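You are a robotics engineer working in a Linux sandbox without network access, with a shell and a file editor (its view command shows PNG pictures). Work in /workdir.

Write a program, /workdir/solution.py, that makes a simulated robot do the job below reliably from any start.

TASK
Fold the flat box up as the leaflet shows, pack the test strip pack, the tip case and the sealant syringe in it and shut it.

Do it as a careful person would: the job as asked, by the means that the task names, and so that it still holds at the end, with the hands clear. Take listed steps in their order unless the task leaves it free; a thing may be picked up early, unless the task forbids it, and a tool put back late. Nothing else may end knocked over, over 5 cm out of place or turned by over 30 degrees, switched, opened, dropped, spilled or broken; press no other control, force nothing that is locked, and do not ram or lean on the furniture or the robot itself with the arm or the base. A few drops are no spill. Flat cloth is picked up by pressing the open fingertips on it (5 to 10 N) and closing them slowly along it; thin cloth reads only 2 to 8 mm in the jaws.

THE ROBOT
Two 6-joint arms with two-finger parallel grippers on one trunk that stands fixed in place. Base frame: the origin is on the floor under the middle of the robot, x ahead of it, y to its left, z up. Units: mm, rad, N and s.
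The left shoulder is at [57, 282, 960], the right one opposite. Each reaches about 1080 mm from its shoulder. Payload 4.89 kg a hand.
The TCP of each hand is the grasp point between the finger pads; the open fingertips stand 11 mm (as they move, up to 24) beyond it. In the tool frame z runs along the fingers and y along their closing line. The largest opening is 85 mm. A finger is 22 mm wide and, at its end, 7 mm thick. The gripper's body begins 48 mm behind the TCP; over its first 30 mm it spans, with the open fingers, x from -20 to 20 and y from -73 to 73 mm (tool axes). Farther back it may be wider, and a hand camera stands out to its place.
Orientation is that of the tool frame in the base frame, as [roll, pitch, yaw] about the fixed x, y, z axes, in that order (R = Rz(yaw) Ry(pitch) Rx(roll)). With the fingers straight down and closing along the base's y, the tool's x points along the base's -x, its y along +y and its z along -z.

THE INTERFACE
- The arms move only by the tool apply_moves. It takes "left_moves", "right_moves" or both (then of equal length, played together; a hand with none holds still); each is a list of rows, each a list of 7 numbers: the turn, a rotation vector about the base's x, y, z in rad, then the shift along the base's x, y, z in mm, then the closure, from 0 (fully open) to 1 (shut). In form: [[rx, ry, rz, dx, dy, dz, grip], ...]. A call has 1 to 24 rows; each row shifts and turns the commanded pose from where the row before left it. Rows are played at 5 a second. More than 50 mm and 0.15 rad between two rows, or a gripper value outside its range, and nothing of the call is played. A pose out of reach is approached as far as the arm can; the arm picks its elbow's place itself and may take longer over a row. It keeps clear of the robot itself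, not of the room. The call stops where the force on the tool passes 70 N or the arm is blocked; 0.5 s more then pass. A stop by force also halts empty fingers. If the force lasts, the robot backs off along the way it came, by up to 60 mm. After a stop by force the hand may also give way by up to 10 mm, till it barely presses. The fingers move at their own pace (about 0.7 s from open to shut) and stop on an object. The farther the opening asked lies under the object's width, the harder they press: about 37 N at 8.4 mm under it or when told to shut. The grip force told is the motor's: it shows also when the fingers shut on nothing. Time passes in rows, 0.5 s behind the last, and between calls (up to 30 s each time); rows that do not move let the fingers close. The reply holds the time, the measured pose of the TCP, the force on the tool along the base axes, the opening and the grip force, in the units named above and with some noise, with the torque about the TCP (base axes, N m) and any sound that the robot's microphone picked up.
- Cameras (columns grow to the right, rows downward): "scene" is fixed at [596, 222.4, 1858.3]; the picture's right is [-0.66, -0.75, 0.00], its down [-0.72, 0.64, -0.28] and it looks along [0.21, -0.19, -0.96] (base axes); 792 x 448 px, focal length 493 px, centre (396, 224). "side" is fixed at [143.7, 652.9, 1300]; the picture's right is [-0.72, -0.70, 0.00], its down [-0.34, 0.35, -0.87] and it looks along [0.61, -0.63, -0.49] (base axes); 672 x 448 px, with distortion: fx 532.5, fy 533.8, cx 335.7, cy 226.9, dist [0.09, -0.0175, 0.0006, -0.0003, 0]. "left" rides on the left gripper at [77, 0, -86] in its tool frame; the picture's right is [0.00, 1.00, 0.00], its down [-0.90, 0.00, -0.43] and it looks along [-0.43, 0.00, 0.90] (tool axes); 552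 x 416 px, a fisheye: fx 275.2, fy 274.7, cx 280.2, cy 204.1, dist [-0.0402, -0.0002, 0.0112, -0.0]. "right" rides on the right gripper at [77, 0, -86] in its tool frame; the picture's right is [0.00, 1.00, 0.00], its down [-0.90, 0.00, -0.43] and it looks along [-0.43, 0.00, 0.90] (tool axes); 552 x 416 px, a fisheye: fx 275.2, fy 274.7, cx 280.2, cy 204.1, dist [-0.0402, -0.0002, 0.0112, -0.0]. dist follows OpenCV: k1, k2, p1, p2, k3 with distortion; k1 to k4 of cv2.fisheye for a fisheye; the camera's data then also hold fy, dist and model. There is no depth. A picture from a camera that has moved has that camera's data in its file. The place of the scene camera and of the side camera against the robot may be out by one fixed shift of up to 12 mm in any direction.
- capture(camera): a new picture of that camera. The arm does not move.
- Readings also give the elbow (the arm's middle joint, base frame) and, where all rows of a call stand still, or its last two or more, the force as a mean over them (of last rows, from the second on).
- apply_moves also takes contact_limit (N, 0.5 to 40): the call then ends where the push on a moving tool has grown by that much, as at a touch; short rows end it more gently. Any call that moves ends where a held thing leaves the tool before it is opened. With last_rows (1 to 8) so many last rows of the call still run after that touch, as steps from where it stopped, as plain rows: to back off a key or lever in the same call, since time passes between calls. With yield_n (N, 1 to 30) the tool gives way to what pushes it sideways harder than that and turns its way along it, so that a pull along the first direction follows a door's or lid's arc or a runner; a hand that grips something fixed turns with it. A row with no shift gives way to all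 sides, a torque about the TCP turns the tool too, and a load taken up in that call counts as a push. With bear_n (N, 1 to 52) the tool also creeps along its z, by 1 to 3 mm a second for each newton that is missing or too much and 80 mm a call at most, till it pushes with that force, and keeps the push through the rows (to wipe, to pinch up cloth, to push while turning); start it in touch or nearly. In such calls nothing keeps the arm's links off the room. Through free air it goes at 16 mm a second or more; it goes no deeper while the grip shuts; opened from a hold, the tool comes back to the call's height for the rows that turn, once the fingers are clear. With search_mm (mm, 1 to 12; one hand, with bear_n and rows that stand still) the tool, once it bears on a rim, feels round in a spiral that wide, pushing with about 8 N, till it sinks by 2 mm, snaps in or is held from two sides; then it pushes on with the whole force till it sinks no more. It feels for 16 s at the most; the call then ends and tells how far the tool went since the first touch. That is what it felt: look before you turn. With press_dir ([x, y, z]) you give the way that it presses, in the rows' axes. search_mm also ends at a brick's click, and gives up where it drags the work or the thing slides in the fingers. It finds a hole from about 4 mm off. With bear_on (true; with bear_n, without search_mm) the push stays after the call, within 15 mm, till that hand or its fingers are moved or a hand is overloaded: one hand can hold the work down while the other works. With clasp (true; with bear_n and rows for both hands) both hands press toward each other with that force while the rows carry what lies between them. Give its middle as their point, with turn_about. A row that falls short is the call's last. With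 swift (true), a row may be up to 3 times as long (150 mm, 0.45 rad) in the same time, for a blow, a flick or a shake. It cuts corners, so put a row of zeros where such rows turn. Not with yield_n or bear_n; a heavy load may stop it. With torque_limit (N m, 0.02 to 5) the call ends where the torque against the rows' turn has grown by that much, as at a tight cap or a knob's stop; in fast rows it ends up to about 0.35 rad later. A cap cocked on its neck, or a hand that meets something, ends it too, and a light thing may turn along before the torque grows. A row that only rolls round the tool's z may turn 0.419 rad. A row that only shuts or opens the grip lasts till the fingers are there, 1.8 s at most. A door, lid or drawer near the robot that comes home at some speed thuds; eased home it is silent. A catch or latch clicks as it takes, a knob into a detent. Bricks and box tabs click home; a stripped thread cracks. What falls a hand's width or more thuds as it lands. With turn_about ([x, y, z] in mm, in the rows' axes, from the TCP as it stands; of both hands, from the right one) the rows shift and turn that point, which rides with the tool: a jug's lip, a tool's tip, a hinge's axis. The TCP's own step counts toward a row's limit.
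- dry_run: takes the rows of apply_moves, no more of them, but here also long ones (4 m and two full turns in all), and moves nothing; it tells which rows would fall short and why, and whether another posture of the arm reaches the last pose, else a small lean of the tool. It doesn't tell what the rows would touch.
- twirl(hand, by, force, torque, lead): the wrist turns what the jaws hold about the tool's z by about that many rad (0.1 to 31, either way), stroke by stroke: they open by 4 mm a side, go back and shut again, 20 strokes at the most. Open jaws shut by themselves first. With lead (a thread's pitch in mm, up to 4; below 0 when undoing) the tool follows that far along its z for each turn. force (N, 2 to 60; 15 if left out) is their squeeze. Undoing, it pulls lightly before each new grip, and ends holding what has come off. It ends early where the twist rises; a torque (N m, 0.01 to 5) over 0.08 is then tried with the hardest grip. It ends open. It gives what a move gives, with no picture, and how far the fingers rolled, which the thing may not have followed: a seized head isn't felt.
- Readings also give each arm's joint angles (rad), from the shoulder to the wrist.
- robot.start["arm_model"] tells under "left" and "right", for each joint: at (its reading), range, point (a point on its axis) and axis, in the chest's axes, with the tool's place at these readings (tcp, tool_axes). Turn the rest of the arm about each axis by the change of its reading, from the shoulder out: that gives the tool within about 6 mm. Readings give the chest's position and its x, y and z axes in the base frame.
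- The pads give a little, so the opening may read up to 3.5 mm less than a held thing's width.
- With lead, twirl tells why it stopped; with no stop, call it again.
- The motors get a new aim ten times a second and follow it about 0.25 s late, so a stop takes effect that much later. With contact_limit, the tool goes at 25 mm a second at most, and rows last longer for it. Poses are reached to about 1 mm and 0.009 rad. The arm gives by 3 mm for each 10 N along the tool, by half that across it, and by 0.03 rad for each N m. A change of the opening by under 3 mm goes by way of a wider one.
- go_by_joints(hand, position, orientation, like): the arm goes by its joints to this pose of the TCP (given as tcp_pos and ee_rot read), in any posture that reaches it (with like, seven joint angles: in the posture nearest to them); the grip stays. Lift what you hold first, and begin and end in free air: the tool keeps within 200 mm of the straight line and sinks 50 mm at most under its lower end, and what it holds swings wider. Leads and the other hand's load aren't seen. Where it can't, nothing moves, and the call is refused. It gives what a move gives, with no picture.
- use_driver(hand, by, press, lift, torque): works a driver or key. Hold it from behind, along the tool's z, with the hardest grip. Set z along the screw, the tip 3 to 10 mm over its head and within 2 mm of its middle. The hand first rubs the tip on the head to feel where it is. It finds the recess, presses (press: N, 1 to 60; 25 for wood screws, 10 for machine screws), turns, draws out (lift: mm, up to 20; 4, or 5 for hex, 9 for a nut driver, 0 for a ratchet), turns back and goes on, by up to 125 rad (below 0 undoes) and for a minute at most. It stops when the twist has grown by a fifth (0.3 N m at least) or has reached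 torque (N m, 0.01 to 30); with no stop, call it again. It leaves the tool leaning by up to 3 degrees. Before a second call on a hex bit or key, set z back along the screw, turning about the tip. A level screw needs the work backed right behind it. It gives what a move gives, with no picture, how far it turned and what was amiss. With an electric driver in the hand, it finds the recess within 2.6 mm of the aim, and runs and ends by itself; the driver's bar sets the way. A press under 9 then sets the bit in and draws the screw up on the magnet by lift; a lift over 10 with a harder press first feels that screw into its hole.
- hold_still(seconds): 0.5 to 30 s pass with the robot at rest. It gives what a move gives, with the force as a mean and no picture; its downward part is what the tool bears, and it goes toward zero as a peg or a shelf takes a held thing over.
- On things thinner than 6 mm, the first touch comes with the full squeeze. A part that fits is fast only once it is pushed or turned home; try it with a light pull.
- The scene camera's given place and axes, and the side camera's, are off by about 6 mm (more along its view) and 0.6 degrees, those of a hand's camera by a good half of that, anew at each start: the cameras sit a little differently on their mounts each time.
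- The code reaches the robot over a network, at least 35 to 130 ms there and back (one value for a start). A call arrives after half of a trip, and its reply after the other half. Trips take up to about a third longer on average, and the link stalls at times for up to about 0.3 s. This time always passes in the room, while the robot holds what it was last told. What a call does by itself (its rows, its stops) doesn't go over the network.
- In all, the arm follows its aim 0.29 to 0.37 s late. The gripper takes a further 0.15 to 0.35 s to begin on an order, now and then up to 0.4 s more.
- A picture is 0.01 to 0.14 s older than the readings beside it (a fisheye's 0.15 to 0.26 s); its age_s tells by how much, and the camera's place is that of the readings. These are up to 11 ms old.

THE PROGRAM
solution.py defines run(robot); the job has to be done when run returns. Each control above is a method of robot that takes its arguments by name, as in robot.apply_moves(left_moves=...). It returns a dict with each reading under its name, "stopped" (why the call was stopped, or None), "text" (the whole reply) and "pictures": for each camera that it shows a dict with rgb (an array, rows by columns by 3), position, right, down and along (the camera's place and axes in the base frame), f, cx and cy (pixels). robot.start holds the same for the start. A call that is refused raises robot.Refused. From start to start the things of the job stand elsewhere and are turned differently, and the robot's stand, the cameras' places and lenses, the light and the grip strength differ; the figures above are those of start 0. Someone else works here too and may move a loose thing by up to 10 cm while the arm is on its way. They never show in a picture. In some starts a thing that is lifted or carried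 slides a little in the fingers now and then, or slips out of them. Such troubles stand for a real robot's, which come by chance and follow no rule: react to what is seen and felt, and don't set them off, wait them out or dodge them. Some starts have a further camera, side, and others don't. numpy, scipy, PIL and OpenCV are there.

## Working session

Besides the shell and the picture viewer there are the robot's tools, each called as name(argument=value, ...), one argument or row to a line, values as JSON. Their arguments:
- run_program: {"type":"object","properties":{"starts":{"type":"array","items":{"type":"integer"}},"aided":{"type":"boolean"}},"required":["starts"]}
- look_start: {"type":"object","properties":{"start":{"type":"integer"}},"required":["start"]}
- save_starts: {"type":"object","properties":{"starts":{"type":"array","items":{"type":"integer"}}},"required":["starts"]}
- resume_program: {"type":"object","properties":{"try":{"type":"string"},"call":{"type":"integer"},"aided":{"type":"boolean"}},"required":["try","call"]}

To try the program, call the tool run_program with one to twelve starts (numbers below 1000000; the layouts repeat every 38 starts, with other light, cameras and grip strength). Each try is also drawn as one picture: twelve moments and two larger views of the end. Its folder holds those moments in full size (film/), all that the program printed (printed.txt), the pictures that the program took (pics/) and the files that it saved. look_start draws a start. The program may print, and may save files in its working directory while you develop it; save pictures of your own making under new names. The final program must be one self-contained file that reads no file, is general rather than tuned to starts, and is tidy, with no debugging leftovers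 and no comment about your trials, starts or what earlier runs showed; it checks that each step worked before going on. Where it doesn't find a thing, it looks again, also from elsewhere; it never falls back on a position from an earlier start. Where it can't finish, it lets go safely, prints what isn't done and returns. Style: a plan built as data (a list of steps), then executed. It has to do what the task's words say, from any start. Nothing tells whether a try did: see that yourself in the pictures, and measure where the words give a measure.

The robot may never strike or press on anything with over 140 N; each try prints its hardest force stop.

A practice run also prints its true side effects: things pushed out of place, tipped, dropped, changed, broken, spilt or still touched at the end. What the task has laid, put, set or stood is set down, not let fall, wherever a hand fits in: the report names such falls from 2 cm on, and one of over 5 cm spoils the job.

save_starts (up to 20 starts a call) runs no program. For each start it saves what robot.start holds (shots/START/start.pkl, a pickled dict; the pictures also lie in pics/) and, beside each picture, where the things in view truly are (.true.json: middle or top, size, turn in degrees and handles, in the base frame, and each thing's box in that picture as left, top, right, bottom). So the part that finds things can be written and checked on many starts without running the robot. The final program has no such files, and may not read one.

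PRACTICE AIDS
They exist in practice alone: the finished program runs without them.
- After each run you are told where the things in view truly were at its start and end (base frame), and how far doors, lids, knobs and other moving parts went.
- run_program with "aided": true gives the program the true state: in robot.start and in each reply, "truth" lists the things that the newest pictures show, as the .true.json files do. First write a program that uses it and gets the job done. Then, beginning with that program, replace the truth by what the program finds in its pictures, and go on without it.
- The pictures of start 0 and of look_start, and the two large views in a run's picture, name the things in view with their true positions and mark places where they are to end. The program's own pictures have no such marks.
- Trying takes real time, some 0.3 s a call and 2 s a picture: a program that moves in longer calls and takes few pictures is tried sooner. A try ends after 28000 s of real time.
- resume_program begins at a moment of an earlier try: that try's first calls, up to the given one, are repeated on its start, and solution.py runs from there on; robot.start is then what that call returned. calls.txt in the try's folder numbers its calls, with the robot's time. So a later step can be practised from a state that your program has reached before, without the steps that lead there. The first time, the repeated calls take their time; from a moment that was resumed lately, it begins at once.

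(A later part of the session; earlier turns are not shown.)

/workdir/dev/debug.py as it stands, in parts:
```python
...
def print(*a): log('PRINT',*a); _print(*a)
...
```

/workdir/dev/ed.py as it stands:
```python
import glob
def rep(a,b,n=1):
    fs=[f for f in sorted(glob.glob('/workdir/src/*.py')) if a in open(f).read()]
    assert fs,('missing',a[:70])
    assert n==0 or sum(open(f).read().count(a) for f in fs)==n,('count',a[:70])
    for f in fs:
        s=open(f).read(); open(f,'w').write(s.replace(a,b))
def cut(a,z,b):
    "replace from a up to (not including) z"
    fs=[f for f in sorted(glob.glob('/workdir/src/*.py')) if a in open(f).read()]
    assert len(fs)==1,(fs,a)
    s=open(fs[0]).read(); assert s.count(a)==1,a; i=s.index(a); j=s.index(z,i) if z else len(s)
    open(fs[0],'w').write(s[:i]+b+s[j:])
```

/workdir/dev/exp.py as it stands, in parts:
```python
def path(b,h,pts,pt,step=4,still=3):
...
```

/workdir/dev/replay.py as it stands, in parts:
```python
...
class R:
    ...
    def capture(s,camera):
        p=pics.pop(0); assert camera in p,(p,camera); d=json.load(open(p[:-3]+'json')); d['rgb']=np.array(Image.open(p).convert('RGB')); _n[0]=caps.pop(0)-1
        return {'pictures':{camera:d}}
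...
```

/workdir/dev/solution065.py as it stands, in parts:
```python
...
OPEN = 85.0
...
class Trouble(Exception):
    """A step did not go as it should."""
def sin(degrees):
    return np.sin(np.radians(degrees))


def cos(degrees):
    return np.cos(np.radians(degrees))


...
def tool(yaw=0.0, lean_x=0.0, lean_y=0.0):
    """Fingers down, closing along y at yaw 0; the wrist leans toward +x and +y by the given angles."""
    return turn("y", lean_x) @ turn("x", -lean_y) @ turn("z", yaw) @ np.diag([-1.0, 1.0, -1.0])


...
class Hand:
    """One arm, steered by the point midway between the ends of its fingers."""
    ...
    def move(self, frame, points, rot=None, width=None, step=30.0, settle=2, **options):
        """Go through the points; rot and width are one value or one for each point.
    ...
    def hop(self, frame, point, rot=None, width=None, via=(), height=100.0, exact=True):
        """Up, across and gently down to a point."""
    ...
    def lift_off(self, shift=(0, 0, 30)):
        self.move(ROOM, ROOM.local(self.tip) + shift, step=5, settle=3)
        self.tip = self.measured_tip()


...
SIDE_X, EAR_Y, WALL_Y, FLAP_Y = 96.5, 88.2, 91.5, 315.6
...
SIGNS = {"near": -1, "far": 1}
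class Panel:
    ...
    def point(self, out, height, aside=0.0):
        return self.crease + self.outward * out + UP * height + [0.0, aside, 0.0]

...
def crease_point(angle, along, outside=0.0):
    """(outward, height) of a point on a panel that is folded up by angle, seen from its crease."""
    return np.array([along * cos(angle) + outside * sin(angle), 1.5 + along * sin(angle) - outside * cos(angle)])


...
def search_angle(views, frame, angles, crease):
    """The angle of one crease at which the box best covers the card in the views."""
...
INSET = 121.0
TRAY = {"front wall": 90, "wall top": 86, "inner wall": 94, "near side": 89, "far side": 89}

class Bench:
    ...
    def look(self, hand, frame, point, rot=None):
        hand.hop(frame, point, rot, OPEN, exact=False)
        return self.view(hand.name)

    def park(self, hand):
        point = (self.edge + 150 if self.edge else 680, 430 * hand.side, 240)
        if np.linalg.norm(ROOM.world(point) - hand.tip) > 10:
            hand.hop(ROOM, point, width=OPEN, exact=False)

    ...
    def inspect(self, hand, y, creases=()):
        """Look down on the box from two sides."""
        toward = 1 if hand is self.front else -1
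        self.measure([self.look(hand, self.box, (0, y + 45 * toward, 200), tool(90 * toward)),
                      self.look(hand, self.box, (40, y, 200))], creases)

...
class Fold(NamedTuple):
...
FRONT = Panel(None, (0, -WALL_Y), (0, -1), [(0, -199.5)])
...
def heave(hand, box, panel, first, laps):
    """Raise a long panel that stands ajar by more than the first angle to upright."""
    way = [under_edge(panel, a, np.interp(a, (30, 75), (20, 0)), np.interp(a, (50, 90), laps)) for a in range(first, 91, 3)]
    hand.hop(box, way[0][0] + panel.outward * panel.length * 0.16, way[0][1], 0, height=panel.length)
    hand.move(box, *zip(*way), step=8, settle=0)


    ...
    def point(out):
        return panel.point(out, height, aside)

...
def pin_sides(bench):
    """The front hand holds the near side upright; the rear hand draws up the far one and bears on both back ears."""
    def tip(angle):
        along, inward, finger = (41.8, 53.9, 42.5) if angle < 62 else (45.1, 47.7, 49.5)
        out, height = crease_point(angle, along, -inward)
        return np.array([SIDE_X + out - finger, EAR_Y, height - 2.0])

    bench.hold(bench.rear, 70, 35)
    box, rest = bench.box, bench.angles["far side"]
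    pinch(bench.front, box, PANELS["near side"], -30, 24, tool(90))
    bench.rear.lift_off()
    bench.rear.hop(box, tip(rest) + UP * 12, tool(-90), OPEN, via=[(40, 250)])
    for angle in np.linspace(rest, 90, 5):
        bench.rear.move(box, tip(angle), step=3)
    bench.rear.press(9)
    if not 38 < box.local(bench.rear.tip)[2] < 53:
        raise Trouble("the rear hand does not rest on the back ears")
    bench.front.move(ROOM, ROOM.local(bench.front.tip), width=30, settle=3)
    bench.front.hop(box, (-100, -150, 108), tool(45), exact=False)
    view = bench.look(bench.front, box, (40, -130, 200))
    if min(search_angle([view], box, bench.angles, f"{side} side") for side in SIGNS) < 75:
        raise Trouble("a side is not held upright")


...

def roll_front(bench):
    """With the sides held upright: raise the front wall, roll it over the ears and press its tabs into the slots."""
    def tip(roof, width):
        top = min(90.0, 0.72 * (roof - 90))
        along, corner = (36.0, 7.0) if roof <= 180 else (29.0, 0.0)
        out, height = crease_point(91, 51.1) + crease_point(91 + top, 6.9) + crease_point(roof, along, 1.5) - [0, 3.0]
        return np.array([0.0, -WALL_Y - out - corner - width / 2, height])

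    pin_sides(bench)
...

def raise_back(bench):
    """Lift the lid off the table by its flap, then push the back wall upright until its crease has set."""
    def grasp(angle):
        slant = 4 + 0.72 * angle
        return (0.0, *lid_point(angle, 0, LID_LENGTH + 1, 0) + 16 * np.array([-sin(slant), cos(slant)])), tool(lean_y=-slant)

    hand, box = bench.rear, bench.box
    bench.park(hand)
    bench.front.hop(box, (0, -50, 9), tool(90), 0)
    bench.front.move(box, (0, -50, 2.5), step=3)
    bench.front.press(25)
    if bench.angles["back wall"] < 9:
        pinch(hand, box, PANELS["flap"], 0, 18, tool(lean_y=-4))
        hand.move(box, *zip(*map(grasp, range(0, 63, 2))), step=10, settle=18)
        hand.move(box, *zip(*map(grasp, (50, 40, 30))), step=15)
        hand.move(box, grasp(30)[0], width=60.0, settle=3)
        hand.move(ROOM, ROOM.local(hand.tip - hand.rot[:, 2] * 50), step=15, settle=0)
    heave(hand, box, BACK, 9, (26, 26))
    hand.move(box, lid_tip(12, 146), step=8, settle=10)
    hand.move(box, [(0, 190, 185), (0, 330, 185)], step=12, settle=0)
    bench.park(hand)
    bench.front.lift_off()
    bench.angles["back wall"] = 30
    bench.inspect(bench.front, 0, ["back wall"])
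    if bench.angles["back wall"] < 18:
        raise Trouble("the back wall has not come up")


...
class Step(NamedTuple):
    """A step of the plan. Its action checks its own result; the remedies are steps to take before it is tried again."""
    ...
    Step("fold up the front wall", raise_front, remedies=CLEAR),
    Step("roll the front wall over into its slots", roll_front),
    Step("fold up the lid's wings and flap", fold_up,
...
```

```bash
cd /workdir && python3 - <<'P'
import sys; sys.path.insert(0,'dev')
from ed import *
cut('def roll_front(bench):','def raise_back(bench):','''def curl_wall(hand, box):
    """Raise the straight front wall and bend it over the ears, opening the hand so that it ends astride the wall."""
    def tip(roof, width):
        top = min(90.0, 0.72 * (roof - 90))
        along, corner = (36.0, 7.0) if roof <= 180 else (29.0, 0.0)
        out, height = crease_point(91, 51.1) + crease_point(91 + top, 6.9) + crease_point(roof, along, 1.5) - [0, 3.0]
        return np.array([0.0, -WALL_Y - out - corner - width / 2, height])

    heave(hand, box, FRONT, 30, (12, 17))
    hand.move(box, [tip(roof, 0) for roof in range(105, 166, 15)], step=1.5)
    for width in (12, 24, 36, 48):
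        hand.move(box, tip(165, width), width=width, step=3, settle=1)
    hand.move(box, [tip(roof, 48) for roof in (180, 190, 200, 210)], step=4)


def gather_wall(hand, box):
    """Get astride a front wall that has been rolled over before, whether it has sprung open again or not."""
    def pose(out, lean, width):
        return FRONT.point(out - width / 2 * cos(lean), 38 + width / 2 * sin(lean)), tool(lean_y=-lean), width

    hand.hop(box, *pose(65, 40, OPEN), height=130)
    for out, lean, width in ((0, 40, OPEN), (0, 40, 70), (0, 40, 54), (2, 20, 48), (12, 0, 48)):
        hand.move(box, *pose(out, lean, width), step=4)


def look_at_walls(bench):
    bench.park(bench.rear)
    bench.inspect(bench.front, 0, ["near side", "far side", "front wall"])


def roll_front(bench):
    """With the sides held upright: raise the front wall, roll it over the ears and press its tabs into the slots."""
    pin_sides(bench)
    hand, box = bench.front, bench.box
    for _ in range(4):
        if bench.angles["inner wall"] > 25:
            gather_wall(hand, box)
        else:
            curl_wall(hand, box)
        bench.angles.update(ROLLED)
        hand.move(box, (0, -84.5, 15), step=3)
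        wall = squeeze_wall(hand, box)
        hand.hop(box, (0, wall, 64), tool(90), 0, height=75)
        hand.move(box, (0, wall, 55), step=2)
        hand.press(35, rows=22)
        hand.lift_off()
        if bench.rig.heard_click:
            break
    else:
        raise Trouble("the tabs do not click home")
    bench.rear.lift_off()
    bench.angles.update(TRAY)
    look_at_walls(bench)
    if min(bench.angles[name] for name in TRAY) < 80:
        raise Trouble("the tray does not stand")


''')
rep('''TRAY = {''','''ROLLED = {"front wall": 47, "wall top": 47, "inner wall": 54}
TRAY = {''')
rep('''    Step("roll the front wall over into its slots", roll_front),''','''    Step("roll the front wall over into its slots", roll_front, remedies=(Step("see how the walls stand", look_at_walls),)),''')
P
cat > dev/x3.txt <<'E'
_sq=squeeze_wall; _mode=['spring','trouble','nopress']; _cur=[None]
def squeeze_wall(hand,box):
    m=_cur[0]=_mode.pop(0) if _mode else None
    log('PRINT test',m)
    if m=='spring':
        hand.move(box,(0,-80,14),width=24,step=2,settle=15); hand.move(box,(0,-82,15),width=40,settle=4); return -84.0
    if m=='trouble':
        hand.move(box,(0,-82,14),width=20,step=2,settle=15); hand.move(box,(0,-82,15),width=40,settle=4); raise Trouble('TEST')
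    return _sq(hand,box)
_pr=Hand.press
def press(self,force,rows=6):
    if rows==22 and _cur[0]=='nopress': return
    return _pr(self,force,rows)
Hand.press=press
E
X="$(cat dev/x3.txt)" dev/mk 065_start107 9 9
```

```text
/workdir/runs/065_start107 call 325
```

resume_program(
  try="065_start107",
  call=325,
  aided=true,
)

```text
start 107: the program ran to its end; ended at 1340 s after 271 calls; force stops 0; side effects: none; picture: runs/067_start107/film.png
truly, at the start (base frame, mm): flat box middle [734.0, 62.0, 741.0], turned 33.0 degrees; test strip pack middle [694.0, 450.0, 749.0], turned 26.0 degrees; flat box inside top [733.0, 63.0, 743.0], turned 33.0 degrees; tip case middle [770.0, -240.0, 750.0], turned 166.0 degrees; sealant syringe middle [617.0, -245.0, 750.0], turned 81.0 degrees; flat box left front ear middle [695.0, -103.0, 741.0], turned to -0.0 degrees (shut 90.0, open 0.0); flat box lid flap middle [551.0, 345.0, 741.0], turned to 0.0 degrees (shut 90.0, open 0.0); flat box lid middle [610.0, 254.0, 741.0], turned to 0.0 degrees (shut 90.0, open 0.0); flat box left lid wing middle [514.0, 197.0, 741.0], turned to 0.0 degrees (shut 90.0, open 0.0); flat box left side middle [631.0, -4.0, 741.0], turned to 0.0 degrees (shut 90.0, open 0.0); flat box right lid wing middle [702.0, 318.0, 741.0], turned to 0.0 degrees (shut 90.0, open 0.0); flat box inner wall middle [828.0, -85.0, 741.0], turned to -0.0 degrees (shut 90.0, open 0.0); flat box wall top middle [813.0, -61.0, 741.0], turned to -0.0 degrees (shut 90.0, open 0.0); flat box front wall middle [797.0, -37.0, 741.0], turned to -0.0 degrees (shut 90.0, open 0.0); flat box back wall middle [670.0, 160.0, 741.0], turned to -0.0 degrees (shut 90.0, open 0.0); flat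 box left back ear middle [568.0, 94.0, 741.0], turned to 0.0 degrees (shut 90.0, open 0.0)
truly, at the end (base frame, mm): flat box middle [653.0, -25.0, 741.0], turned 7.0 degrees; test strip pack middle [694.0, 450.0, 749.0], turned 26.0 degrees; flat box inside top [652.0, -23.0, 743.0], turned 7.0 degrees; tip case middle [737.0, -320.0, 750.0], turned 180.0 degrees; sealant syringe middle [619.0, -396.0, 750.0], turned 90.0 degrees; flat box lid flap middle [610.0, 309.0, 742.0], turned to 0.0 degrees (shut 90.0, open 0.0); flat box right lid wing middle [735.0, 220.0, 742.0], turned to 0.1 degrees (shut 90.0, open 0.0); flat box lid middle [624.0, 203.0, 742.0], turned to -0.1 degrees (shut 90.0, open 0.0); flat box inner wall middle [667.0, -136.0, 804.0], turned to 29.6 degrees (shut 90.0, open 0.0); flat box wall top middle [669.0, -152.0, 780.0], turned to 54.1 degrees (shut 90.0, open 0.0); flat box left lid wing middle [512.0, 192.0, 742.0], turned to 0.1 degrees (shut 90.0, open 0.0); flat box front wall middle [666.0, -134.0, 759.0], turned to 43.9 degrees (shut 90.0, open 0.0); flat box left front ear middle [576.0, -122.0, 779.0], turned to 92.0 degrees (shut 90.0, open 0.0); flat box right front ear middle [751.0, -102.0, 779.0], turned to 88.4 degrees (shut 90.0, open 0.0); flat box right back ear middle [729.0, 76.0, 779.0], turned to 85.8 degrees (shut 90.0, open 0.0); flat box back wall middle [638.0, 92.0, 742.0], turned to 0.0 degrees (shut 90.0, open 0.0)
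truly, parts that move: flat box left front ear turns from 90 (shut) to 0 (open) degrees: -0 at the start, -0 to 157.3 on the way, 92 at the end; flat box lid flap turns from 90 (shut) to 0 (open) degrees: 0 at the start, 0 to 0 on the way, 0 at the end; flat box lid turns from 90 (shut) to 0 (open) degrees: 0 at the start, -0.1 to 0 on the way, -0.1 at the end; flat box left lid wing turns from 90 (shut) to 0 (open) degrees: 0 at the start, 0 to 0.2 on the way, 0.1 at the end; flat box left side turns from 90 (shut) to 0 (open) degrees: 0 at the start, 0 to 92 on the way, 53.5 at the end; flat box right lid wing turns from 90 (shut) to 0 (open) degrees: 0 at the start, 0 to 0.1 on the way, 0.1 at the end; flat box inner wall turns from 90 (shut) to 0 (open) degrees: -0 at the start, -0 to 57.2 on the way, 29.6 at the end; flat box wall top turns from 90 (shut) to 0 (open) degrees: -0 at the start, -0 to 98.3 on the way, 54.1 at the end
roll the front wall over into its slots: TEST
roll the front wall over into its slots: a side is not held upright
roll the front wall over into its slots: a side is not held upright
roll the front wall over into its slots: a side is not held upright
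roll the front wall over into its slots: a side is not held upright
Not done: roll the front wall over into its slots; fold up the lid's wings and flap; fold up the back wall; pack the test strip pack; pack the tip case; pack the sealant syringe; shut the lid
```

```bash
cd /workdir && dev/rg 067 370 480 | grep -E '=|FIT|!!|PRINT|ANG'
```

```text
#370 856s r -1,-73,67 F 0,0,3 w36 WT=64 
#371 858s r -0,-79,68 F 0,0,3 w48 IW=8 
#372 861s r -1,-81,41 F -0,0,5 w49 WT=73 IW=44 
#373 864s r -0,-83,16 F 1,1,4 w49 IW=46 WT=98 
PRINT test spring
#374 868s r 0,-80,13 F -1,-4,-0 w26 box=(614,-19,741,0,0) IW=57 
#375 870s r -0,-81,15 F 0,1,3 w40 IW=50 
#376 871s r -0,-81,73 F 1,-0,-0 w40 box=(614,-21,741,0,0) IW=30 WT=57 RBE=89 LBE=89 FW=52 LFE=89 RFE=89 
#377 874s r -0,-83,74 F -0,0,0 w0 box=(617,-14,741,4,0) IW=34 RBE=103 WT=65 FW=40 LBE=87 LFE=91 LS=54 
#378 876s r -1,-82,64 F 1,0,2 w0 IW=38 WT=74 FW=33 
#380 879s r 1,-83,55 F 1,2,2 w0 IW=42 WT=82 FW=27 
#381 884s r 1,-85,50 F -5,-5,37 w0 IW=44 FW=22 WT=87 
#384 890s r -3,-85,63 F -0,0,2 w0 IW=39 WT=75 FW=32 
#385 892s r -3,-86,92 F 0,-0,-0 w0 IW=30 WT=56 FW=37 !! stopped in row 3 (right hand): the held thing left the tool; the commanded pose is n
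#389 902s r -0,-123,66 F -0,-0,1 w85 box=(618,-14,741,4,0) 
#392 909s r -1,-60,66 F 1,-2,0 w85 box=(622,-2,741,2,0) WT=54 FW=65 RBE=113 LFE=96 
#394 912s r -0,-72,55 F -0,-1,0 w58 box=(622,-1,742,2,0) IW=33 FW=61 
#395 914s r 2,-70,48 F 0,4,3 w56 box=(624,-8,741,2,0) IW=43 WT=56 FW=70 RBE=106 LFE=124 LS=61 
#396 917s r 1,-78,42 F 1,5,6 w56 box=(626,-26,741,1,0) FW=83 LBE=65 RBE=87 LFE=157 LS=78 
#397 920s r 2,-85,24 F 1,-2,18 w57 FW=76 LFE=143 LS=69 
PRINT test trouble
#398 924s r 2,-84,21 F 0,-3,16 w56 box=(626,-26,741,0,0) FW=78 LFE=146 LS=71 
PRINT roll the front wall over into its slots: TEST
#401 930s l 1,87,57 F 1,1,-1 w85 LBE=71 RS=83 
#403 932s r 1,-83,22 F -2,1,1 w56 box=(624,-26,743,0,1) IW=46 LBE=73 !! stopped in row 1 (right hand): the force on the tool changed by as m
#404 933s r 0,-82,23 F 0,-0,1 w56 box=(624,-25,743,0,1) FW=76 LFE=144 
#405 935s r 0,-83,33 F -1,-0,0 w82 box=(624,-14,741,0,0) IW=30 FW=46 WT=54 LFE=92 RFE=87 LS=54 RS=54 
FIT#414 623.6 -12.0 -0.5 q0.90 {'near side': 55, 'far side': 55, 'front wall': 46} true (624, -14, 741, 0, 0)
ANG near side 54.0
ANG far side 56.0
ANG front wall 45.0
FIT#414 623.5 -12.0 -0.5 q0.90 {'near side': 55, 'far side': 55, 'front wall': 46} true (624, -14, 741, 0, 0)
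FIT#425 625.2 -14.7 -0.5 q0.89  true (624, -14, 741, 0, 0)
#429 991s r -81,-51,24 F -3,0,2 w57 LS=75 
#430 994s r -96,-52,24 F -2,1,-0 w10 LS=85 
#431 996s r -95,-51,25 F -4,0,1 w3 LS=90 
#432 998s l -3,72,15 F -0,-0,-0 w85 box=(626,-14,741,0,0) 
#433 1000s l -1,73,101 F -0,0,0 w85 box=(626,-14,742,0,0) 
#434 1004s l 35,89,98 F -0,-0,0 w85 box=(626,-15,741,0,0) 
#435 1006s l 35,89,76 F 0,1,0 w85 box=(626,-15,742,0,0) 
#437 1009s l 34,87,78 F -0,0,-0 w85 box=(626,-15,741,0,0) 
#439 1013s l 25,87,63 F -0,0,2 w85 RS=61 
#440 1015s l 15,87,60 F 0,1,1 w85 RS=68 
#441 1017s l 8,86,54 F -1,0,2 w85 RS=76 
#442 1018s l -1,86,47 F -0,-1,2 w85 RS=83 
#443 1020s l -1,86,40 F -1,1,3 w86 RS=89 
#444 1022s r -95,-51,24 F -0,0,0 w30 box=(639,-14,741,2,0) LS=56 RBE=89 RS=54 
#445 1024s r -94,-52,107 F 0,-0,-1 w30 box=(640,-14,742,2,0) LS=54 
ANG near side 80.0
ANG far side 37.0
PRINT roll the front wall over into its slots: a side is not held upright
#451 1034s l -1,87,54 F -0,-0,0 w85 LS=52 
FIT#461 639.6 -11.9 1.6 q0.93 {'near side': 54, 'far side': 56, 'front wall': 46} true (640, -14, 742, 2, 0)
ANG near side 53.0
ANG far side 57.0
ANG front wall 45.0
FIT#461 639.6 -11.9 1.6 q0.93 {'near side': 54, 'far side': 56, 'front wall': 46} true (640, -14, 742, 2, 0)
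#467 1071s l 1,71,3 F -0,1,3 w85 box=(640,-14,741,2,0) 
FIT#471 641.6 -13.9 1.5 q0.89  true (640, -14, 741, 2, 0)
#475 1089s r -83,-49,23 F -3,-0,1 w57 LS=73 
#476 1092s r -98,-49,22 F -2,-0,-1 w10 LS=82 
#477 1094s r -96,-48,23 F 2,1,2 w3 LS=89 
#478 1096s l -3,73,15 F 0,0,0 w85 box=(639,-14,741,2,0) 
```

```bash
cd /workdir && python3 - <<'P'
import sys; sys.path.insert(0,'dev')
from ed import *
rep('''    view = bench.look(bench.front, box, (40, -130, 200))
    if min(search_angle([view], box, bench.angles, f"{side} side") for side in SIGNS) < 75:
        raise Trouble("a side is not held upright")
''','''    check_held_tray(bench)


def check_held_tray(bench):
    """See that the rear hand holds both sides upright. Returns whether the front wall stands too."""
    view = bench.look(bench.front, bench.box, (40, -130, 200))
    *sides, front = (search_angle([view], bench.box, bench.angles, name) for name in WALLS)
    if min(sides) < 75:
        raise Trouble("a side is not held upright")
    return front > 70
''')
rep('''    bench.inspect(bench.front, 0, ["near side", "far side", "front wall"])''','''    bench.inspect(bench.front, 0, WALLS)''')
rep('''ROLLED = {''','''WALLS = ("near side", "far side", "front wall")
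ROLLED = {''')
rep('''        hand.hop(box, (0, wall, 64), tool(90), 0, height=75)
        hand.move(box, (0, wall, 55), step=2)
        hand.press(35, rows=22)
        hand.lift_off()
''','''        if check_held_tray(bench):
            hand.move(box, (0, wall, 100), tool(90), 0)
            hand.hop(box, (0, wall, 64), tool(90))
            hand.move(box, (0, wall, 55), step=2)
            hand.press(35, rows=22)
            hand.lift_off()
''')
P
X="$(cat dev/x3.txt)" dev/mk 065_start107 9 9
```

```text
/workdir/runs/065_start107 call 325
```

resume_program(
  try="065_start107",
  call=325,
  aided=true,
)

```text
start 107: the program ran to its end; ended at 1152 s after 177 calls; force stops 0; side effects: none; picture: runs/068_start107/film.png
truly, at the start (base frame, mm): flat box middle [734.0, 62.0, 741.0], turned 33.0 degrees; test strip pack middle [694.0, 450.0, 749.0], turned 26.0 degrees; flat box inside top [733.0, 63.0, 743.0], turned 33.0 degrees; tip case middle [770.0, -240.0, 750.0], turned 166.0 degrees; sealant syringe middle [617.0, -245.0, 750.0], turned 81.0 degrees; flat box left front ear middle [695.0, -103.0, 741.0], turned to -0.0 degrees (shut 90.0, open 0.0); flat box lid flap middle [551.0, 345.0, 741.0], turned to 0.0 degrees (shut 90.0, open 0.0); flat box lid middle [610.0, 254.0, 741.0], turned to 0.0 degrees (shut 90.0, open 0.0); flat box left lid wing middle [514.0, 197.0, 741.0], turned to 0.0 degrees (shut 90.0, open 0.0); flat box left side middle [631.0, -4.0, 741.0], turned to 0.0 degrees (shut 90.0, open 0.0); flat box right lid wing middle [702.0, 318.0, 741.0], turned to 0.0 degrees (shut 90.0, open 0.0); flat box inner wall middle [828.0, -85.0, 741.0], turned to -0.0 degrees (shut 90.0, open 0.0); flat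 box wall top middle [813.0, -61.0, 741.0], turned to -0.0 degrees (shut 90.0, open 0.0); flat box front wall middle [797.0, -37.0, 741.0], turned to -0.0 degrees (shut 90.0, open 0.0); flat box back wall middle [670.0, 160.0, 741.0], turned to -0.0 degrees (shut 90.0, open 0.0); flat box left back ear middle [568.0, 94.0, 741.0], turned to 0.0 degrees (shut 90.0, open 0.0)
truly, at the end (base frame, mm): flat box middle [615.0, -22.0, 742.0], turned 0.0 degrees; test strip pack middle [694.0, 450.0, 749.0], turned 26.0 degrees; flat box inside top [615.0, -20.0, 743.0], turned 0.0 degrees; tip case middle [737.0, -320.0, 750.0], turned 180.0 degrees; sealant syringe middle [619.0, -396.0, 750.0], turned 90.0 degrees; flat box wall top middle [614.0, -110.0, 792.0], turned to 91.3 degrees (shut 90.0, open 0.0); flat box right side middle [712.0, -23.0, 767.0], turned to 89.3 degrees (shut 90.0, open 0.0); flat box inner wall middle [614.0, -107.0, 767.0], turned to 87.9 degrees (shut 90.0, open 0.0); flat box right back ear middle [684.0, 66.0, 767.0], turned to 90.4 degrees (shut 90.0, open 0.0); flat box right front ear middle [682.0, -111.0, 767.0], turned to 89.6 degrees (shut 90.0, open 0.0); flat box front wall middle [614.0, -114.0, 767.0], turned to 89.4 degrees (shut 90.0, open 0.0); flat box left side middle [518.0, -21.0, 767.0], turned to 89.3 degrees (shut 90.0, open 0.0); flat box left front ear middle [547.0, -110.0, 767.0], turned to 89.6 degrees (shut 90.0, open 0.0); flat box left back ear middle [547.0, 67.0, 767.0], turned to 90.4 degrees (shut 90.0, open 0.0); flat box back wall middle [616.0, 95.0, 742.0], turned to -0.0 degrees (shut 90.0, open 0.0); flat box lid flap middle [617.0, 315.0, 742.0], turned to 0.1 degrees (shut 90.0, open 0.0)
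truly, parts that move: flat box left front ear turns from 90 (shut) to 0 (open) degrees: -0 at the start, -0 to 92.3 on the way, 89.6 at the end; flat box lid flap turns from 90 (shut) to 0 (open) degrees: 0 at the start, 0 to 0.2 on the way, 0.1 at the end; flat box lid turns from 90 (shut) to 0 (open) degrees: 0 at the start, -0.1 to 2.3 on the way, 0 at the end; flat box left lid wing turns from 90 (shut) to 0 (open) degrees: 0 at the start, 0 to 0.2 on the way, 0.1 at the end; flat box left side turns from 90 (shut) to 0 (open) degrees: 0 at the start, 0 to 92 on the way, 89.3 at the end; flat box right lid wing turns from 90 (shut) to 0 (open) degrees: 0 at the start, 0 to 0.1 on the way, 0.1 at the end; flat box inner wall turns from 90 (shut) to 0 (open) degrees: -0 at the start, -0 to 110.7 on the way, 87.9 at the end; flat box wall top turns from 90 (shut) to 0 (open) degrees: -0 at the start, -0 to 98.4 on the way, 91.3 at the end
roll the front wall over into its slots: TEST
The box is folded, packed and shut.
```

```bash
cd /workdir && dev/rg 068 372 700 | grep -E '=|FIT|!!|PRINT|ANG' | cut -c1-120
```

```text
#372 866s r 1,-82,199 F -0,0,0 w40 box=(614,-20,741,0,0) RBE=92 IW=30 WT=57 RFE=89 
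ANG near side 94.0
ANG far side 90.0
ANG front wall 48.0
#375 870s r -0,-124,129 F 0,0,-0 w85 FW=52 LFE=89 
#379 881s r -1,-60,65 F -0,-3,2 w85 FW=90 
#380 882s r -2,-65,60 F -1,-2,0 w71 box=(614,-18,741,0,0) FW=86 RBE=94 LBE=94 
#381 884s r -1,-72,55 F -0,-2,1 w54 box=(614,-17,741,0,0) 
#382 887s r -1,-72,46 F -0,-1,0 w48 WT=66 IW=33 FW=84 
#383 889s r -1,-78,40 F 1,3,6 w49 IW=52 WT=69 FW=80 
#384 892s r -0,-84,16 F -1,0,2 w48 FW=88 IW=71 WT=79 
PRINT test trouble
#385 896s r -0,-83,14 F 0,-5,1 w22 box=(614,-20,742,0,0) IW=73 WT=89 RBE=91 LBE=90 
#386 898s r -0,-82,16 F 0,1,1 w40 box=(614,-20,741,0,0) IW=60 
PRINT roll the front wall over into its slots: TEST
#388 902s l -0,88,62 F 0,-0,-0 w85 box=(614,-22,741,0,0) IW=65 WT=82 LS=88 RS=88 
#390 906s r -1,-82,45 F -0,1,0 w40 box=(614,-30,757,0,5) IW=58 WT=77 BW=2 LID=2 
#391 907s l -1,86,239 F 1,-0,1 w85 box=(614,-30,757,0,6) 
#392 911s l 37,450,240 F 0,0,1 w85 box=(614,-30,756,0,6) 
#393 914s r -1,-83,239 F -0,0,-0 w40 box=(613,-25,741,0,0) IW=38 WT=51 FW=51 RS=54 LS=54 BW=0 
#394 916s r 41,-413,241 F 0,0,0 w85 LID=0 
FIT#398 612.6 -23.5 -0.7 q0.95 {'near side': 53, 'far side': 56, 'front wall': 53} true (613, -25, 741, 0, 0)
ANG near side 52.0
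ANG far side 56.0
ANG front wall 51.0
FIT#398 612.6 -23.5 -0.7 q0.95 {'near side': 53, 'far side': 56, 'front wall': 53} true (613, -25, 741, 0, 0)
FIT#408 615.2 -26.2 -0.8 q0.88  true (613, -25, 741, 0, 0)
#412 958s r -81,-51,24 F -2,-0,0 w57 LS=75 
#413 960s r -95,-51,23 F -3,1,-0 w10 LS=86 
#414 963s r -95,-51,23 F -3,-1,-1 w3 LS=90 
#415 965s l -2,72,16 F -0,0,0 w85 box=(615,-25,742,0,0) 
#417 971s l 31,90,99 F -0,0,-0 w85 box=(615,-25,742,-1,0) 
#421 978s l 33,86,65 F -0,-1,3 w86 box=(615,-25,741,-1,0) 
#422 980s l 24,86,62 F -1,1,3 w86 RS=63 
#423 982s l 16,87,58 F -0,0,3 w85 RS=70 
#424 983s l 8,86,52 F -1,1,3 w86 RS=78 
#425 985s l 1,87,46 F 1,-1,2 w85 RS=86 
#426 987s l 0,86,44 F -1,0,8 w86 RS=88 
#427 989s r -94,-50,23 F -0,-0,-1 w30 LS=92 RS=90 
#429 993s r -98,-152,108 F -0,0,1 w30 RS=92 
ANG near side 96.0
ANG far side 89.0
ANG front wall 48.0
#436 1009s r 1,-61,66 F 1,-3,2 w85 FW=89 
#437 1010s r 1,-67,61 F 1,-2,0 w71 box=(615,-22,742,-1,0) FW=84 LBE=93 RBE=93 
#438 1012s r 0,-72,56 F 1,-3,0 w54 box=(614,-22,741,-1,0) 
#439 1015s r 0,-72,48 F 1,-2,0 w47 box=(615,-22,741,-1,0) WT=58 IW=40 
#440 1018s r 1,-79,41 F -1,4,4 w49 IW=59 WT=63 FW=78 
#441 1020s r 1,-85,15 F -2,1,1 w48 FW=87 IW=78 WT=73 
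PRINT test nopress
#442 1022s r 0,-80,15 F 0,2,2 w37 IW=76 WT=76 
#443 1026s r 0,-81,14 F -2,-2,1 w30 box=(615,-21,741,-1,0) FW=90 WT=85 LFE=91 RFE=91 !! stopped in row 7 (right hand): t
#444 1027s r 1,-81,14 F -1,-2,0 w30 box=(615,-20,741,-1,0) RBE=95 
#445 1028s r 1,-80,14 F 0,-3,0 w30 box=(615,-20,742,-1,0) LBE=95 
#446 1030s r 1,-82,16 F -1,-2,5 w23 box=(615,-20,743,-1,1) IW=95 WT=74 
#447 1032s r 1,-84,15 F -1,-1,2 w12 box=(615,-19,741,-1,0) IW=111 WT=69 
#448 1034s r -0,-84,15 F 0,3,-1 w9 box=(615,-19,742,-1,0) 
#449 1036s r -0,-87,15 F -0,3,-2 w11 box=(614,-22,741,-1,0) IW=109 LBE=93 RBE=92 
#450 1038s r 1,-86,14 F -0,-4,0 w9 box=(615,-22,741,0,0) WT=71 
#451 1042s r 1,-86,14 F -0,-3,-0 w9 box=(615,-21,741,0,0) 
#452 1044s r 0,-86,15 F -0,0,-0 w30 IW=107 
#453 1046s r 1,-84,201 F -0,-0,0 w30 RBE=94 
ANG near side 96.0
ANG far side 88.0
ANG front wall 92.0
PRINT test None
#474 1092s r -0,-82,14 F 1,-4,0 w29 box=(615,-21,742,0,0) 
#475 1094s r -0,-82,16 F -1,5,3 w14 box=(615,-15,742,0,1) LBE=100 RBE=100 
#476 1096s r -1,-84,16 F -0,3,1 w10 box=(615,-18,743,0,1) LBE=96 RBE=96 
#477 1098s r -1,-87,14 F -1,-0,0 w9 box=(615,-22,742,-1,0) LBE=92 RBE=92 
#478 1100s r -1,-87,13 F -0,2,-1 w11 box=(615,-23,741,-1,0) LBE=90 RBE=90 
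#479 1102s r -1,-87,14 F 0,-3,-0 w9 box=(615,-22,742,0,0) WT=74 LBE=92 RBE=92 
#481 1108s r -1,-87,15 F -0,1,-0 w30 box=(615,-22,741,0,0) IW=104 
#483 1112s r 40,-130,200 F 0,-0,0 w85 WT=76 
ANG near side 95.0
ANG far side 89.0
ANG front wall 90.0
#487 1120s r -2,-87,65 F -1,0,0 w0 IW=102 
#491 1130s r 1,-86,53 F -9,0,35 w0 WT=91 IW=88 !! heard: click, click
#495 1138s l 0,88,62 F 0,-0,2 w85 box=(615,-22,742,0,0) LBE=90 RBE=90 LS=89 RS=89 
FIT#502 615.1 -19.4 -0.7 q0.95 {'near side': 91, 'far side': 91, 'front wall': 87} true (615, -22, 742, 0, 0)
ANG near side 89.0
ANG far side 90.0
ANG front wall 87.0
FIT#502 615.1 -19.4 -0.7 q0.95 {'near side': 91, 'far side': 91, 'front wall': 87} true (615, -22, 742, 0, 0)
PRINT The box is folded, packed and shut.
```

```bash
cd /workdir; cat runs/065_start310999/printed.txt; sed -n 46,80p runs/065_start310999/calls.txt | tr '\n' ';'; python3 dev/replay.py 065_start310999 5 2>&1 | tail -3; X='TRIES=1' dev/mk 065_start310999 5 5
```

```text
fold up the back ears: the left arm stopped in row 8 (left hand): the force on the tool passed its limit at 70 N (the readings are from after the stop); the commanded pose is now the measured one
The box is folded, packed and shut.
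46 98.9 s apply_moves;47 99.0 s capture;48 101.0 s apply_moves;49 105.8 s apply_moves;50 107.1 s apply_moves;51 108.4 s apply_moves;52 110.2 s apply_moves;53 112.2 s apply_moves;54 114.0 s apply_moves;55 118.0 s apply_moves;56 118.1 s capture;57 122.3 s apply_moves;58 127.1 s apply_moves;59 128.4 s apply_moves;60 129.8 s apply_moves;61 132.3 s apply_moves;62 133.7 s apply_moves;63 135.0 s apply_moves;64 138.3 s apply_moves;65 140.7 s apply_moves;66 142.4 s apply_moves;67 148.0 s apply_moves;68 151.7 s apply_moves;69 154.1 s apply_moves;70 155.4 s apply_moves;71 156.9 s apply_moves;72 159.7 s apply_moves;73 164.5 s apply_moves;74 166.6 s apply_moves;75 167.9 s apply_moves;76 169.2 s apply_moves;77 171.8 s apply_moves;78 173.1 s apply_moves;79 175.7 s apply_moves;80 178.0 s apply_moves;CRASH/workdir/runs/065_start310999 call 47
```

```bash
cd /workdir && sed -n 66,112p runs/065_start310999/calls.txt | sed 's/ s apply_moves//' | tr '\n' ';'; echo; tail -3 runs/065_start310999/log.txt | cut -c1-300; grep -E 'STEP|FIT' runs/065_start310999/log.txt | cut -c1-100; dev/st 063_start105 5 '.' | cut -c1-90 | sed -n 10,45p
```

```text
66 142.4;67 148.0;68 151.7;69 154.1;70 155.4;71 156.9;72 159.7;73 164.5;74 166.6;75 167.9;76 169.2;77 171.8;78 173.1;79 175.7;80 178.0;81 182.0;82 184.1;83 186.7;84 186.8 s capture;85 186.9 s capture;86 190.0;87 190.1 s capture;88 192.1;89 196.8;90 198.2;91 199.9;92 201.9;93 203.6;94 206.8;95 206.8 s capture;96 211.0;97 215.8;98 217.2;99 219.7;100 221.1;101 222.4;102 225.7;103 228.1;104 230.0;105 235.6;106 239.3;107 241.7;108 243.0;109 244.5;110 247.1;111 249.4;112 251.9;
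#85 0s l 40,0,200 F 1,0,-0 w85 !! click
CRASH =   File "<string>", line 606, in look |   File "<string>", line 602, in view |   File "<string>", line 1298, in capture |   File "/workdir/dev/replay.py", line 14, in capture |     p=pics.pop(0); assert camera in p,(p,camera); d=json.load(open(p[:-3]+'json')); d['rgb']=np.array(Image.open(p).
PRINT CRASH
STEP 0 find the flat box call 0 edge None
FIT#5 762.0 -99.8 17.4 q0.84  true None
FIT#21 759.8 -104.5 17.7 q0.97  [-2.2  0.5 -2.  -0.2  0.2  0. ] [-0.1 -1.5  4.4 -0.1  0.1  0.1] true
STEP 1 find the things call 21 edge 501.25
STEP 2 choose where to fold call 25 edge 501.25
STEP 3 set aside what lies in the way call 25 edge 501.25
STEP 4 slide the flat box into place call 25 edge 501.25
FIT#27 759.7 -104.1 17.7 q0.99  true None
FIT#47 622.2 -101.5 0.9 q0.98  true None
STEP 5 fold up the back ears call 47 edge 501.25
FIT#56 623.2 -101.8 0.9 q0.81  true None
#54 118s l 40,170,200 F 0,-0,-0 w85 
#55 cap left 
FIT#55 670.5 -102.8 0.8 q0.84  true (670, -102, 741, 0, 0)
#56 123s l -126,164,100 F 1,0,-0 w0 
#57 128s l -125,164,9 F 0,-1,0 w0 
#58 129s l -127,164,10 F 1,-0,0 w0 
#59 130s l -125,164,9 F 0,-1,0 w0 
#60 133s l -126,158,-3 F -4,14,2 w0 box=(670,-102,741,1,0) 
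#61 134s l -126,158,-3 F -4,8,3 w0 
#62 136s l -126,158,-3 F -3,9,1 w0 
#63 139s l -126,152,24 F -3,11,5 w0 LBE=27 
#64 142s l -126,142,34 F 0,1,0 w0 LBE=46 
#65 143s l -126,161,4 F -1,0,-0 w0 LBE=20 
#66 149s l -126,58,19 F 0,-0,1 w0 LBE=159 
#67 153s l -126,58,19 F 1,-1,1 w0 
#68 155s l -126,160,32 F -0,-0,0 w0 LBE=92 
#69 157s l -126,159,99 F 0,0,1 w0 
#70 158s l -126,200,99 F -0,-0,0 w0 
#71 161s l 126,164,100 F -1,-0,0 w0 
#72 166s l 126,164,8 F -0,1,0 w0 
#73 167s l 126,164,9 F -1,0,-0 w0 
#74 170s l 126,157,-0 F -2,8,6 w0 
#75 171s l 126,157,-0 F -1,8,5 w0 
#76 172s l 126,157,-0 F -1,8,5 w0 box=(670,-103,741,1,0) 
#77 176s l 127,151,24 F -0,10,4 w0 box=(670,-103,741,0,0) RBE=24 
#78 178s l 126,141,33 F 1,2,-0 w0 RBE=44 
#79 180s l 126,161,4 F 1,1,0 w0 RBE=19 
#80 186s l 127,59,20 F -0,-0,1 w0 RBE=157 
#81 190s l 127,59,20 F -2,-1,1 w0 
#82 192s l 125,159,31 F -0,1,1 w0 RBE=91 
#83 194s l 127,160,100 F 1,-0,-0 w0 
#84 195s l 127,199,100 F 1,2,-1 w0 
#85 197s r -5,-60,6 F -0,-0,0 w83 box=(668,-103,741,0,0) !! stopped in row 7 (right hand):
#86 198s r -5,-60,6 F -0,0,1 w83 
#87 201s r -1,-60,31 F -0,-0,-0 w83 
#88 203s r -1,-61,241 F 1,-0,-0 w83 
```

```bash
cd /workdir && cat > solution.py <<'P'
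def run(robot):
    s=robot.start
    print(s['text'][:700])
    for t in s.get('truth',[]):
        if 'back ear' in t['name'] or t['name']=='flat box': print(t['name'],t['centre'],t.get('now'),t.get('yaw'))
    robot.capture(camera='left'); robot.capture(camera='scene'); robot.capture(camera='right')
P
```

```text
(no output)
```

resume_program(
  try="065_start310999",
  call=77,
  aided=true,
)

```text
start 310999: the program ran to its end; ended at 172 s after 3 calls; force stops 1, the hardest at 70 N; side effects: kit box is still touched; kit box front is still touched; picture: runs/069_start310999/film.png
truly, at the start (base frame, mm): flat box middle [760.0, -104.0, 741.0], turned 17.0 degrees; test strip pack middle [874.0, 309.0, 749.0], turned -48.0 degrees; flat box inside top [759.0, -103.0, 743.0], turned 17.0 degrees; tip case middle [954.0, -410.0, 750.0], turned 147.0 degrees; sealant syringe middle [612.0, -460.0, 750.0], turned 110.0 degrees; flat box left lid wing middle [584.0, 84.0, 741.0], turned to 0.0 degrees (shut 90.0, open 0.0); flat box lid middle [691.0, 115.0, 741.0], turned to 0.0 degrees (shut 90.0, open 0.0); flat box lid flap middle [659.0, 217.0, 741.0], turned to 0.0 degrees (shut 90.0, open 0.0); flat box left back ear middle [609.0, -29.0, 741.0], turned to 0.0 degrees (shut 90.0, open 0.0); flat box back wall middle [725.0, 8.0, 741.0], turned to -0.0 degrees (shut 90.0, open 0.0); flat box left front ear middle [679.0, -253.0, 741.0], turned to -0.0 degrees (shut 90.0, open 0.0); flat box right lid wing middle [797.0, 151.0, 741.0], turned to 0.0 degrees (shut 90.0, open 0.0); flat box left side middle [643.0, -141.0, 741.0], turned to 0.0 degrees (shut 90.0, open 0.0); flat box inner wall middle [812.0, -271.0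, 741.0], turned to -0.0 degrees (shut 90.0, open 0.0); flat box wall top middle [804.0, -244.0, 741.0], turned to -0.0 degrees (shut 90.0, open 0.0); flat box right back ear middle [841.0, 44.0, 741.0], turned to 0.0 degrees (shut 90.0, open 0.0)
truly, at the end (base frame, mm): flat box middle [622.0, -102.0, 741.0], turned 1.0 degrees; test strip pack middle [874.0, 309.0, 749.0], turned -48.0 degrees; flat box inside top [622.0, -100.0, 743.0], turned 1.0 degrees; tip case middle [954.0, -410.0, 750.0], turned 147.0 degrees; sealant syringe middle [612.0, -460.0, 750.0], turned 110.0 degrees; flat box front wall middle [624.0, -219.0, 741.0], turned to -0.0 degrees (shut 90.0, open 0.0); flat box right back ear middle [743.0, 16.0, 742.0], turned to 0.0 degrees (shut 90.0, open 0.0); flat box wall top middle [624.0, -248.0, 741.0], turned to 0.1 degrees (shut 90.0, open 0.0); flat box right lid wing middle [732.0, 132.0, 742.0], turned to 0.1 degrees (shut 90.0, open 0.0); flat box inner wall middle [624.0, -277.0, 742.0], turned to -0.0 degrees (shut 90.0, open 0.0); flat box right front ear middle [746.0, -218.0, 742.0], turned to 0.0 degrees (shut 90.0, open 0.0); flat box right side middle [745.0, -101.0, 742.0], turned to 0.0 degrees (shut 90.0, open 0.0); flat box left front ear middle [502.0, -221.0, 742.0], turned to 0.0 degrees (shut 90.0, open 0.0); flat box left side middle [500.0, -103.0, 742.0], turned to 0.0 degrees (shut 90.0, open 0.0); flat box back wall middle [621.0, 15.0, 742.0], turned to 0.0 degrees (shut 90.0, open 0.0); flat box lid middle [620.0, 127.0, 742.0], turned to -0.0 degrees (shut 90.0, open 0.0)
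truly, parts that move: flat box left lid wing turns from 90 (shut) to 0 (open) degrees: 0 at the start, -0.1 to 0 on the way, -0.1 at the end; flat box lid turns from 90 (shut) to 0 (open) degrees: 0 at the start, -0.1 to 0 on the way, -0 at the end; flat box lid flap turns from 90 (shut) to 0 (open) degrees: 0 at the start, 0 to 0 on the way, 0 at the end; flat box left back ear turns from 90 (shut) to 0 (open) degrees: 0 at the start, 0 to 156.9 on the way, 91.1 at the end; flat box back wall turns from 90 (shut) to 0 (open) degrees: -0 at the start, -0 to 0.1 on the way, 0 at the end; flat box left front ear turns from 90 (shut) to 0 (open) degrees: -0 at the start, -0 to -0 on the way, 0 at the end; flat box right lid wing turns from 90 (shut) to 0 (open) degrees: 0 at the start, 0 to 0.1 on the way, 0.1 at the end; flat box left side turns from 90 (shut) to 0 (open) degrees: 0 at the start, 0 to 0 on the way, 0 at the end
clock: 171.8
left_tcp_pos: [746.4, 57.2, 792.9]
left_ee_rot: [-3.135, -0.005, 1.581]
left_ft_force: [0.2, 0.3, -0.9]
left_mean force: [-0.17, -0.09, 0.06]
left_wrist_torque: [-0.02, 0.0, -0.01]
left_grip_width: 0.4
left_finger_force: 33.6
left_joint angles: [0.314, 0.878, 0.0, 1.213, 2.084, 1.573, -1.246]
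left_elbow: [368.8, 312.3, 1234.1]
right_tcp_pos: [623.9, -162.0, 753.6]
right_ee_rot: [-3.141, 0.012, -3.126]
right_ft_force: [-0.6, 0.3, 4.1]
right_mean force: [-0.85, 0.18, 4.07]
right_wrist_torque: [-0.04, 0.0, -0.02]
right_grip_width: 85.4
right_finger_force: 0.4
right_joint angles: [0.213, 0.648, 0.0, 1.815, 2.473, 1.574, 0.197]
right_elbow: [308.3, -360.6, 1300.3]
left joints allow a
flat box [622.0, -102.0, 741.0] None 1.0
flat box right back ear [743.0, 16.0, 742.0] 0.0 None
```

```bash
cd /workdir && cat > solution.py <<'P'
def run(robot):
    s=robot.start
    print([ (k,s[k]) for k in ('left_tcp_pos','left_ft_force','left_grip_width','right_ft_force','stopped')])
P
```

```text
(no output)
```

resume_program(
  try="065_start310999",
  call=76,
)

```text
start 310999: the program ran to its end; ended at 169 s after 0 calls; force stops 1, the hardest at 70 N; side effects: kit box is still touched; kit box front is still touched; picture: runs/070_start310999/film.png
truly, at the start (base frame, mm): flat box middle [760.0, -104.0, 741.0], turned 17.0 degrees; test strip pack middle [874.0, 309.0, 749.0], turned -48.0 degrees; flat box inside top [759.0, -103.0, 743.0], turned 17.0 degrees; tip case middle [954.0, -410.0, 750.0], turned 147.0 degrees; sealant syringe middle [612.0, -460.0, 750.0], turned 110.0 degrees; flat box left lid wing middle [584.0, 84.0, 741.0], turned to 0.0 degrees (shut 90.0, open 0.0); flat box lid middle [691.0, 115.0, 741.0], turned to 0.0 degrees (shut 90.0, open 0.0); flat box lid flap middle [659.0, 217.0, 741.0], turned to 0.0 degrees (shut 90.0, open 0.0); flat box left back ear middle [609.0, -29.0, 741.0], turned to 0.0 degrees (shut 90.0, open 0.0); flat box back wall middle [725.0, 8.0, 741.0], turned to -0.0 degrees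 (shut 90.0, open 0.0); flat box left front ear middle [679.0, -253.0, 741.0], turned to -0.0 degrees (shut 90.0, open 0.0); flat box right lid wing middle [797.0, 151.0, 741.0], turned to 0.0 degrees (shut 90.0, open 0.0); flat box left side middle [643.0, -141.0, 741.0], turned to 0.0 degrees (shut 90.0, open 0.0); flat box inner wall middle [812.0, -271.0, 741.0], turned to -0.0 degrees (shut 90.0, open 0.0); flat box wall top middle [804.0, -244.0, 741.0], turned to -0.0 degrees (shut 90.0, open 0.0); flat box right back ear middle [841.0, 44.0, 741.0], turned to 0.0 degrees (shut 90.0, open 0.0)
truly, at the end (base frame, mm): flat box middle [622.0, -102.0, 741.0], turned 1.0 degrees; test strip pack middle [874.0, 309.0, 749.0], turned -48.0 degrees; flat box inside top [622.0, -100.0, 743.0], turned 1.0 degrees; tip case middle [954.0, -410.0, 750.0], turned 147.0 degrees; sealant syringe middle [612.0, -460.0, 750.0], turned 110.0 degrees; flat box right back ear middle [743.0, 16.0, 742.0], turned to 0.0 degrees (shut 90.0, open 0.0); flat box front wall middle [624.0, -219.0, 741.0], turned to -0.0 degrees (shut 90.0, open 0.0); flat box right lid wing middle [732.0, 132.0, 742.0], turned to 0.1 degrees (shut 90.0, open 0.0); flat box wall top middle [624.0, -248.0, 741.0], turned to 0.1 degrees (shut 90.0, open 0.0); flat box inner wall middle [624.0, -277.0, 742.0], turned to -0.0 degrees (shut 90.0, open 0.0); flat box back wall middle [621.0, 15.0, 742.0], turned to 0.0 degrees (shut 90.0, open 0.0); flat box right front ear middle [746.0, -218.0, 742.0], turned to 0.0 degrees (shut 90.0, open 0.0); flat box left front ear middle [502.0, -221.0, 742.0], turned to 0.0 degrees (shut 90.0, open 0.0); flat box right side middle [745.0, -101.0, 742.0], turned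 to 0.0 degrees (shut 90.0, open 0.0); flat box left side middle [500.0, -103.0, 742.0], turned to 0.0 degrees (shut 90.0, open 0.0); flat box lid middle [620.0, 127.0, 742.0], turned to -0.0 degrees (shut 90.0, open 0.0)
truly, parts that move: flat box left lid wing turns from 90 (shut) to 0 (open) degrees: 0 at the start, -0.1 to 0 on the way, -0.1 at the end; flat box lid turns from 90 (shut) to 0 (open) degrees: 0 at the start, -0.1 to 0 on the way, -0 at the end; flat box lid flap turns from 90 (shut) to 0 (open) degrees: 0 at the start, 0 to 0 on the way, 0 at the end; flat box left back ear turns from 90 (shut) to 0 (open) degrees: 0 at the start, 0 to 156.9 on the way, 91.1 at the end; flat box back wall turns from 90 (shut) to 0 (open) degrees: -0 at the start, -0 to 0.1 on the way, 0 at the end; flat box left front ear turns from 90 (shut) to 0 (open) degrees: -0 at the start, -0 to -0 on the way, 0 at the end; flat box right lid wing turns from 90 (shut) to 0 (open) degrees: 0 at the start, 0 to 0.1 on the way, 0.1 at the end; flat box left side turns from 90 (shut) to 0 (open) degrees: 0 at the start, 0 to 0 on the way, 0 at the end
[('left_tcp_pos', [746.3, 57.0, 763.7]), ('left_ft_force', [-1.2, -0.2, 2.5]), ('left_grip_width', 0.4), ('right_ft_force', [-0.3, 0.3, 3.9]), ('stopped', None)]
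```

```bash
cd /workdir && awk 'length>124{print FILENAME": "length": "$0}' src/*.py
```

```text
src/20_vision.py: 128: OWN_GRIPPER = np.array([(0, 416), (60, 292), (110, 292), (145, 240), (200, 232), (205, 290), (190, 335), (210, 355), (350, 355),
src/20_vision.py: 127:             self.free = (1 - paint(red.shape, [OWN_GRIPPER])) * (np.hypot(columns - picture["cx"], rows - picture["cy"]) < 290)
src/20_vision.py: 136:         return ((self.view.project(np.stack([points + to_face, points - to_face])) - self.edges) * self.normals).sum(axis=2).max(axis=0)
src/20_vision.py: 135:             change = np.linalg.solve(weighted @ slopes.T + np.diag(spread ** -2.0), (usual - values) / spread ** 2 - weighted @ errors)
src/30_job.py: 126:     return Frame(*(a + part * (b - a) for a, b in ((first.x, last.x), (first.y, last.y), (first.yaw, last.yaw))), last.mirror)
src/30_job.py: 125:         gaps = [np.linalg.norm(thing.spine(place)[:, None] - other.spine(at), axis=2).min() - (thing.width + other.width) / 2
src/30_job.py: 136:     return min((Frame(*box.world((u, v, 0))[:2], box.yaw) for u in np.linspace(-limit, limit, 27) for v in range(-46, 55, 2)), key=cost)
src/40_fold.py: 125:         return (0.0, *lid_point(angle, 0, LID_LENGTH + 1, 0) + 16 * np.array([-sin(slant), cos(slant)])), tool(lean_y=-slant)
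```

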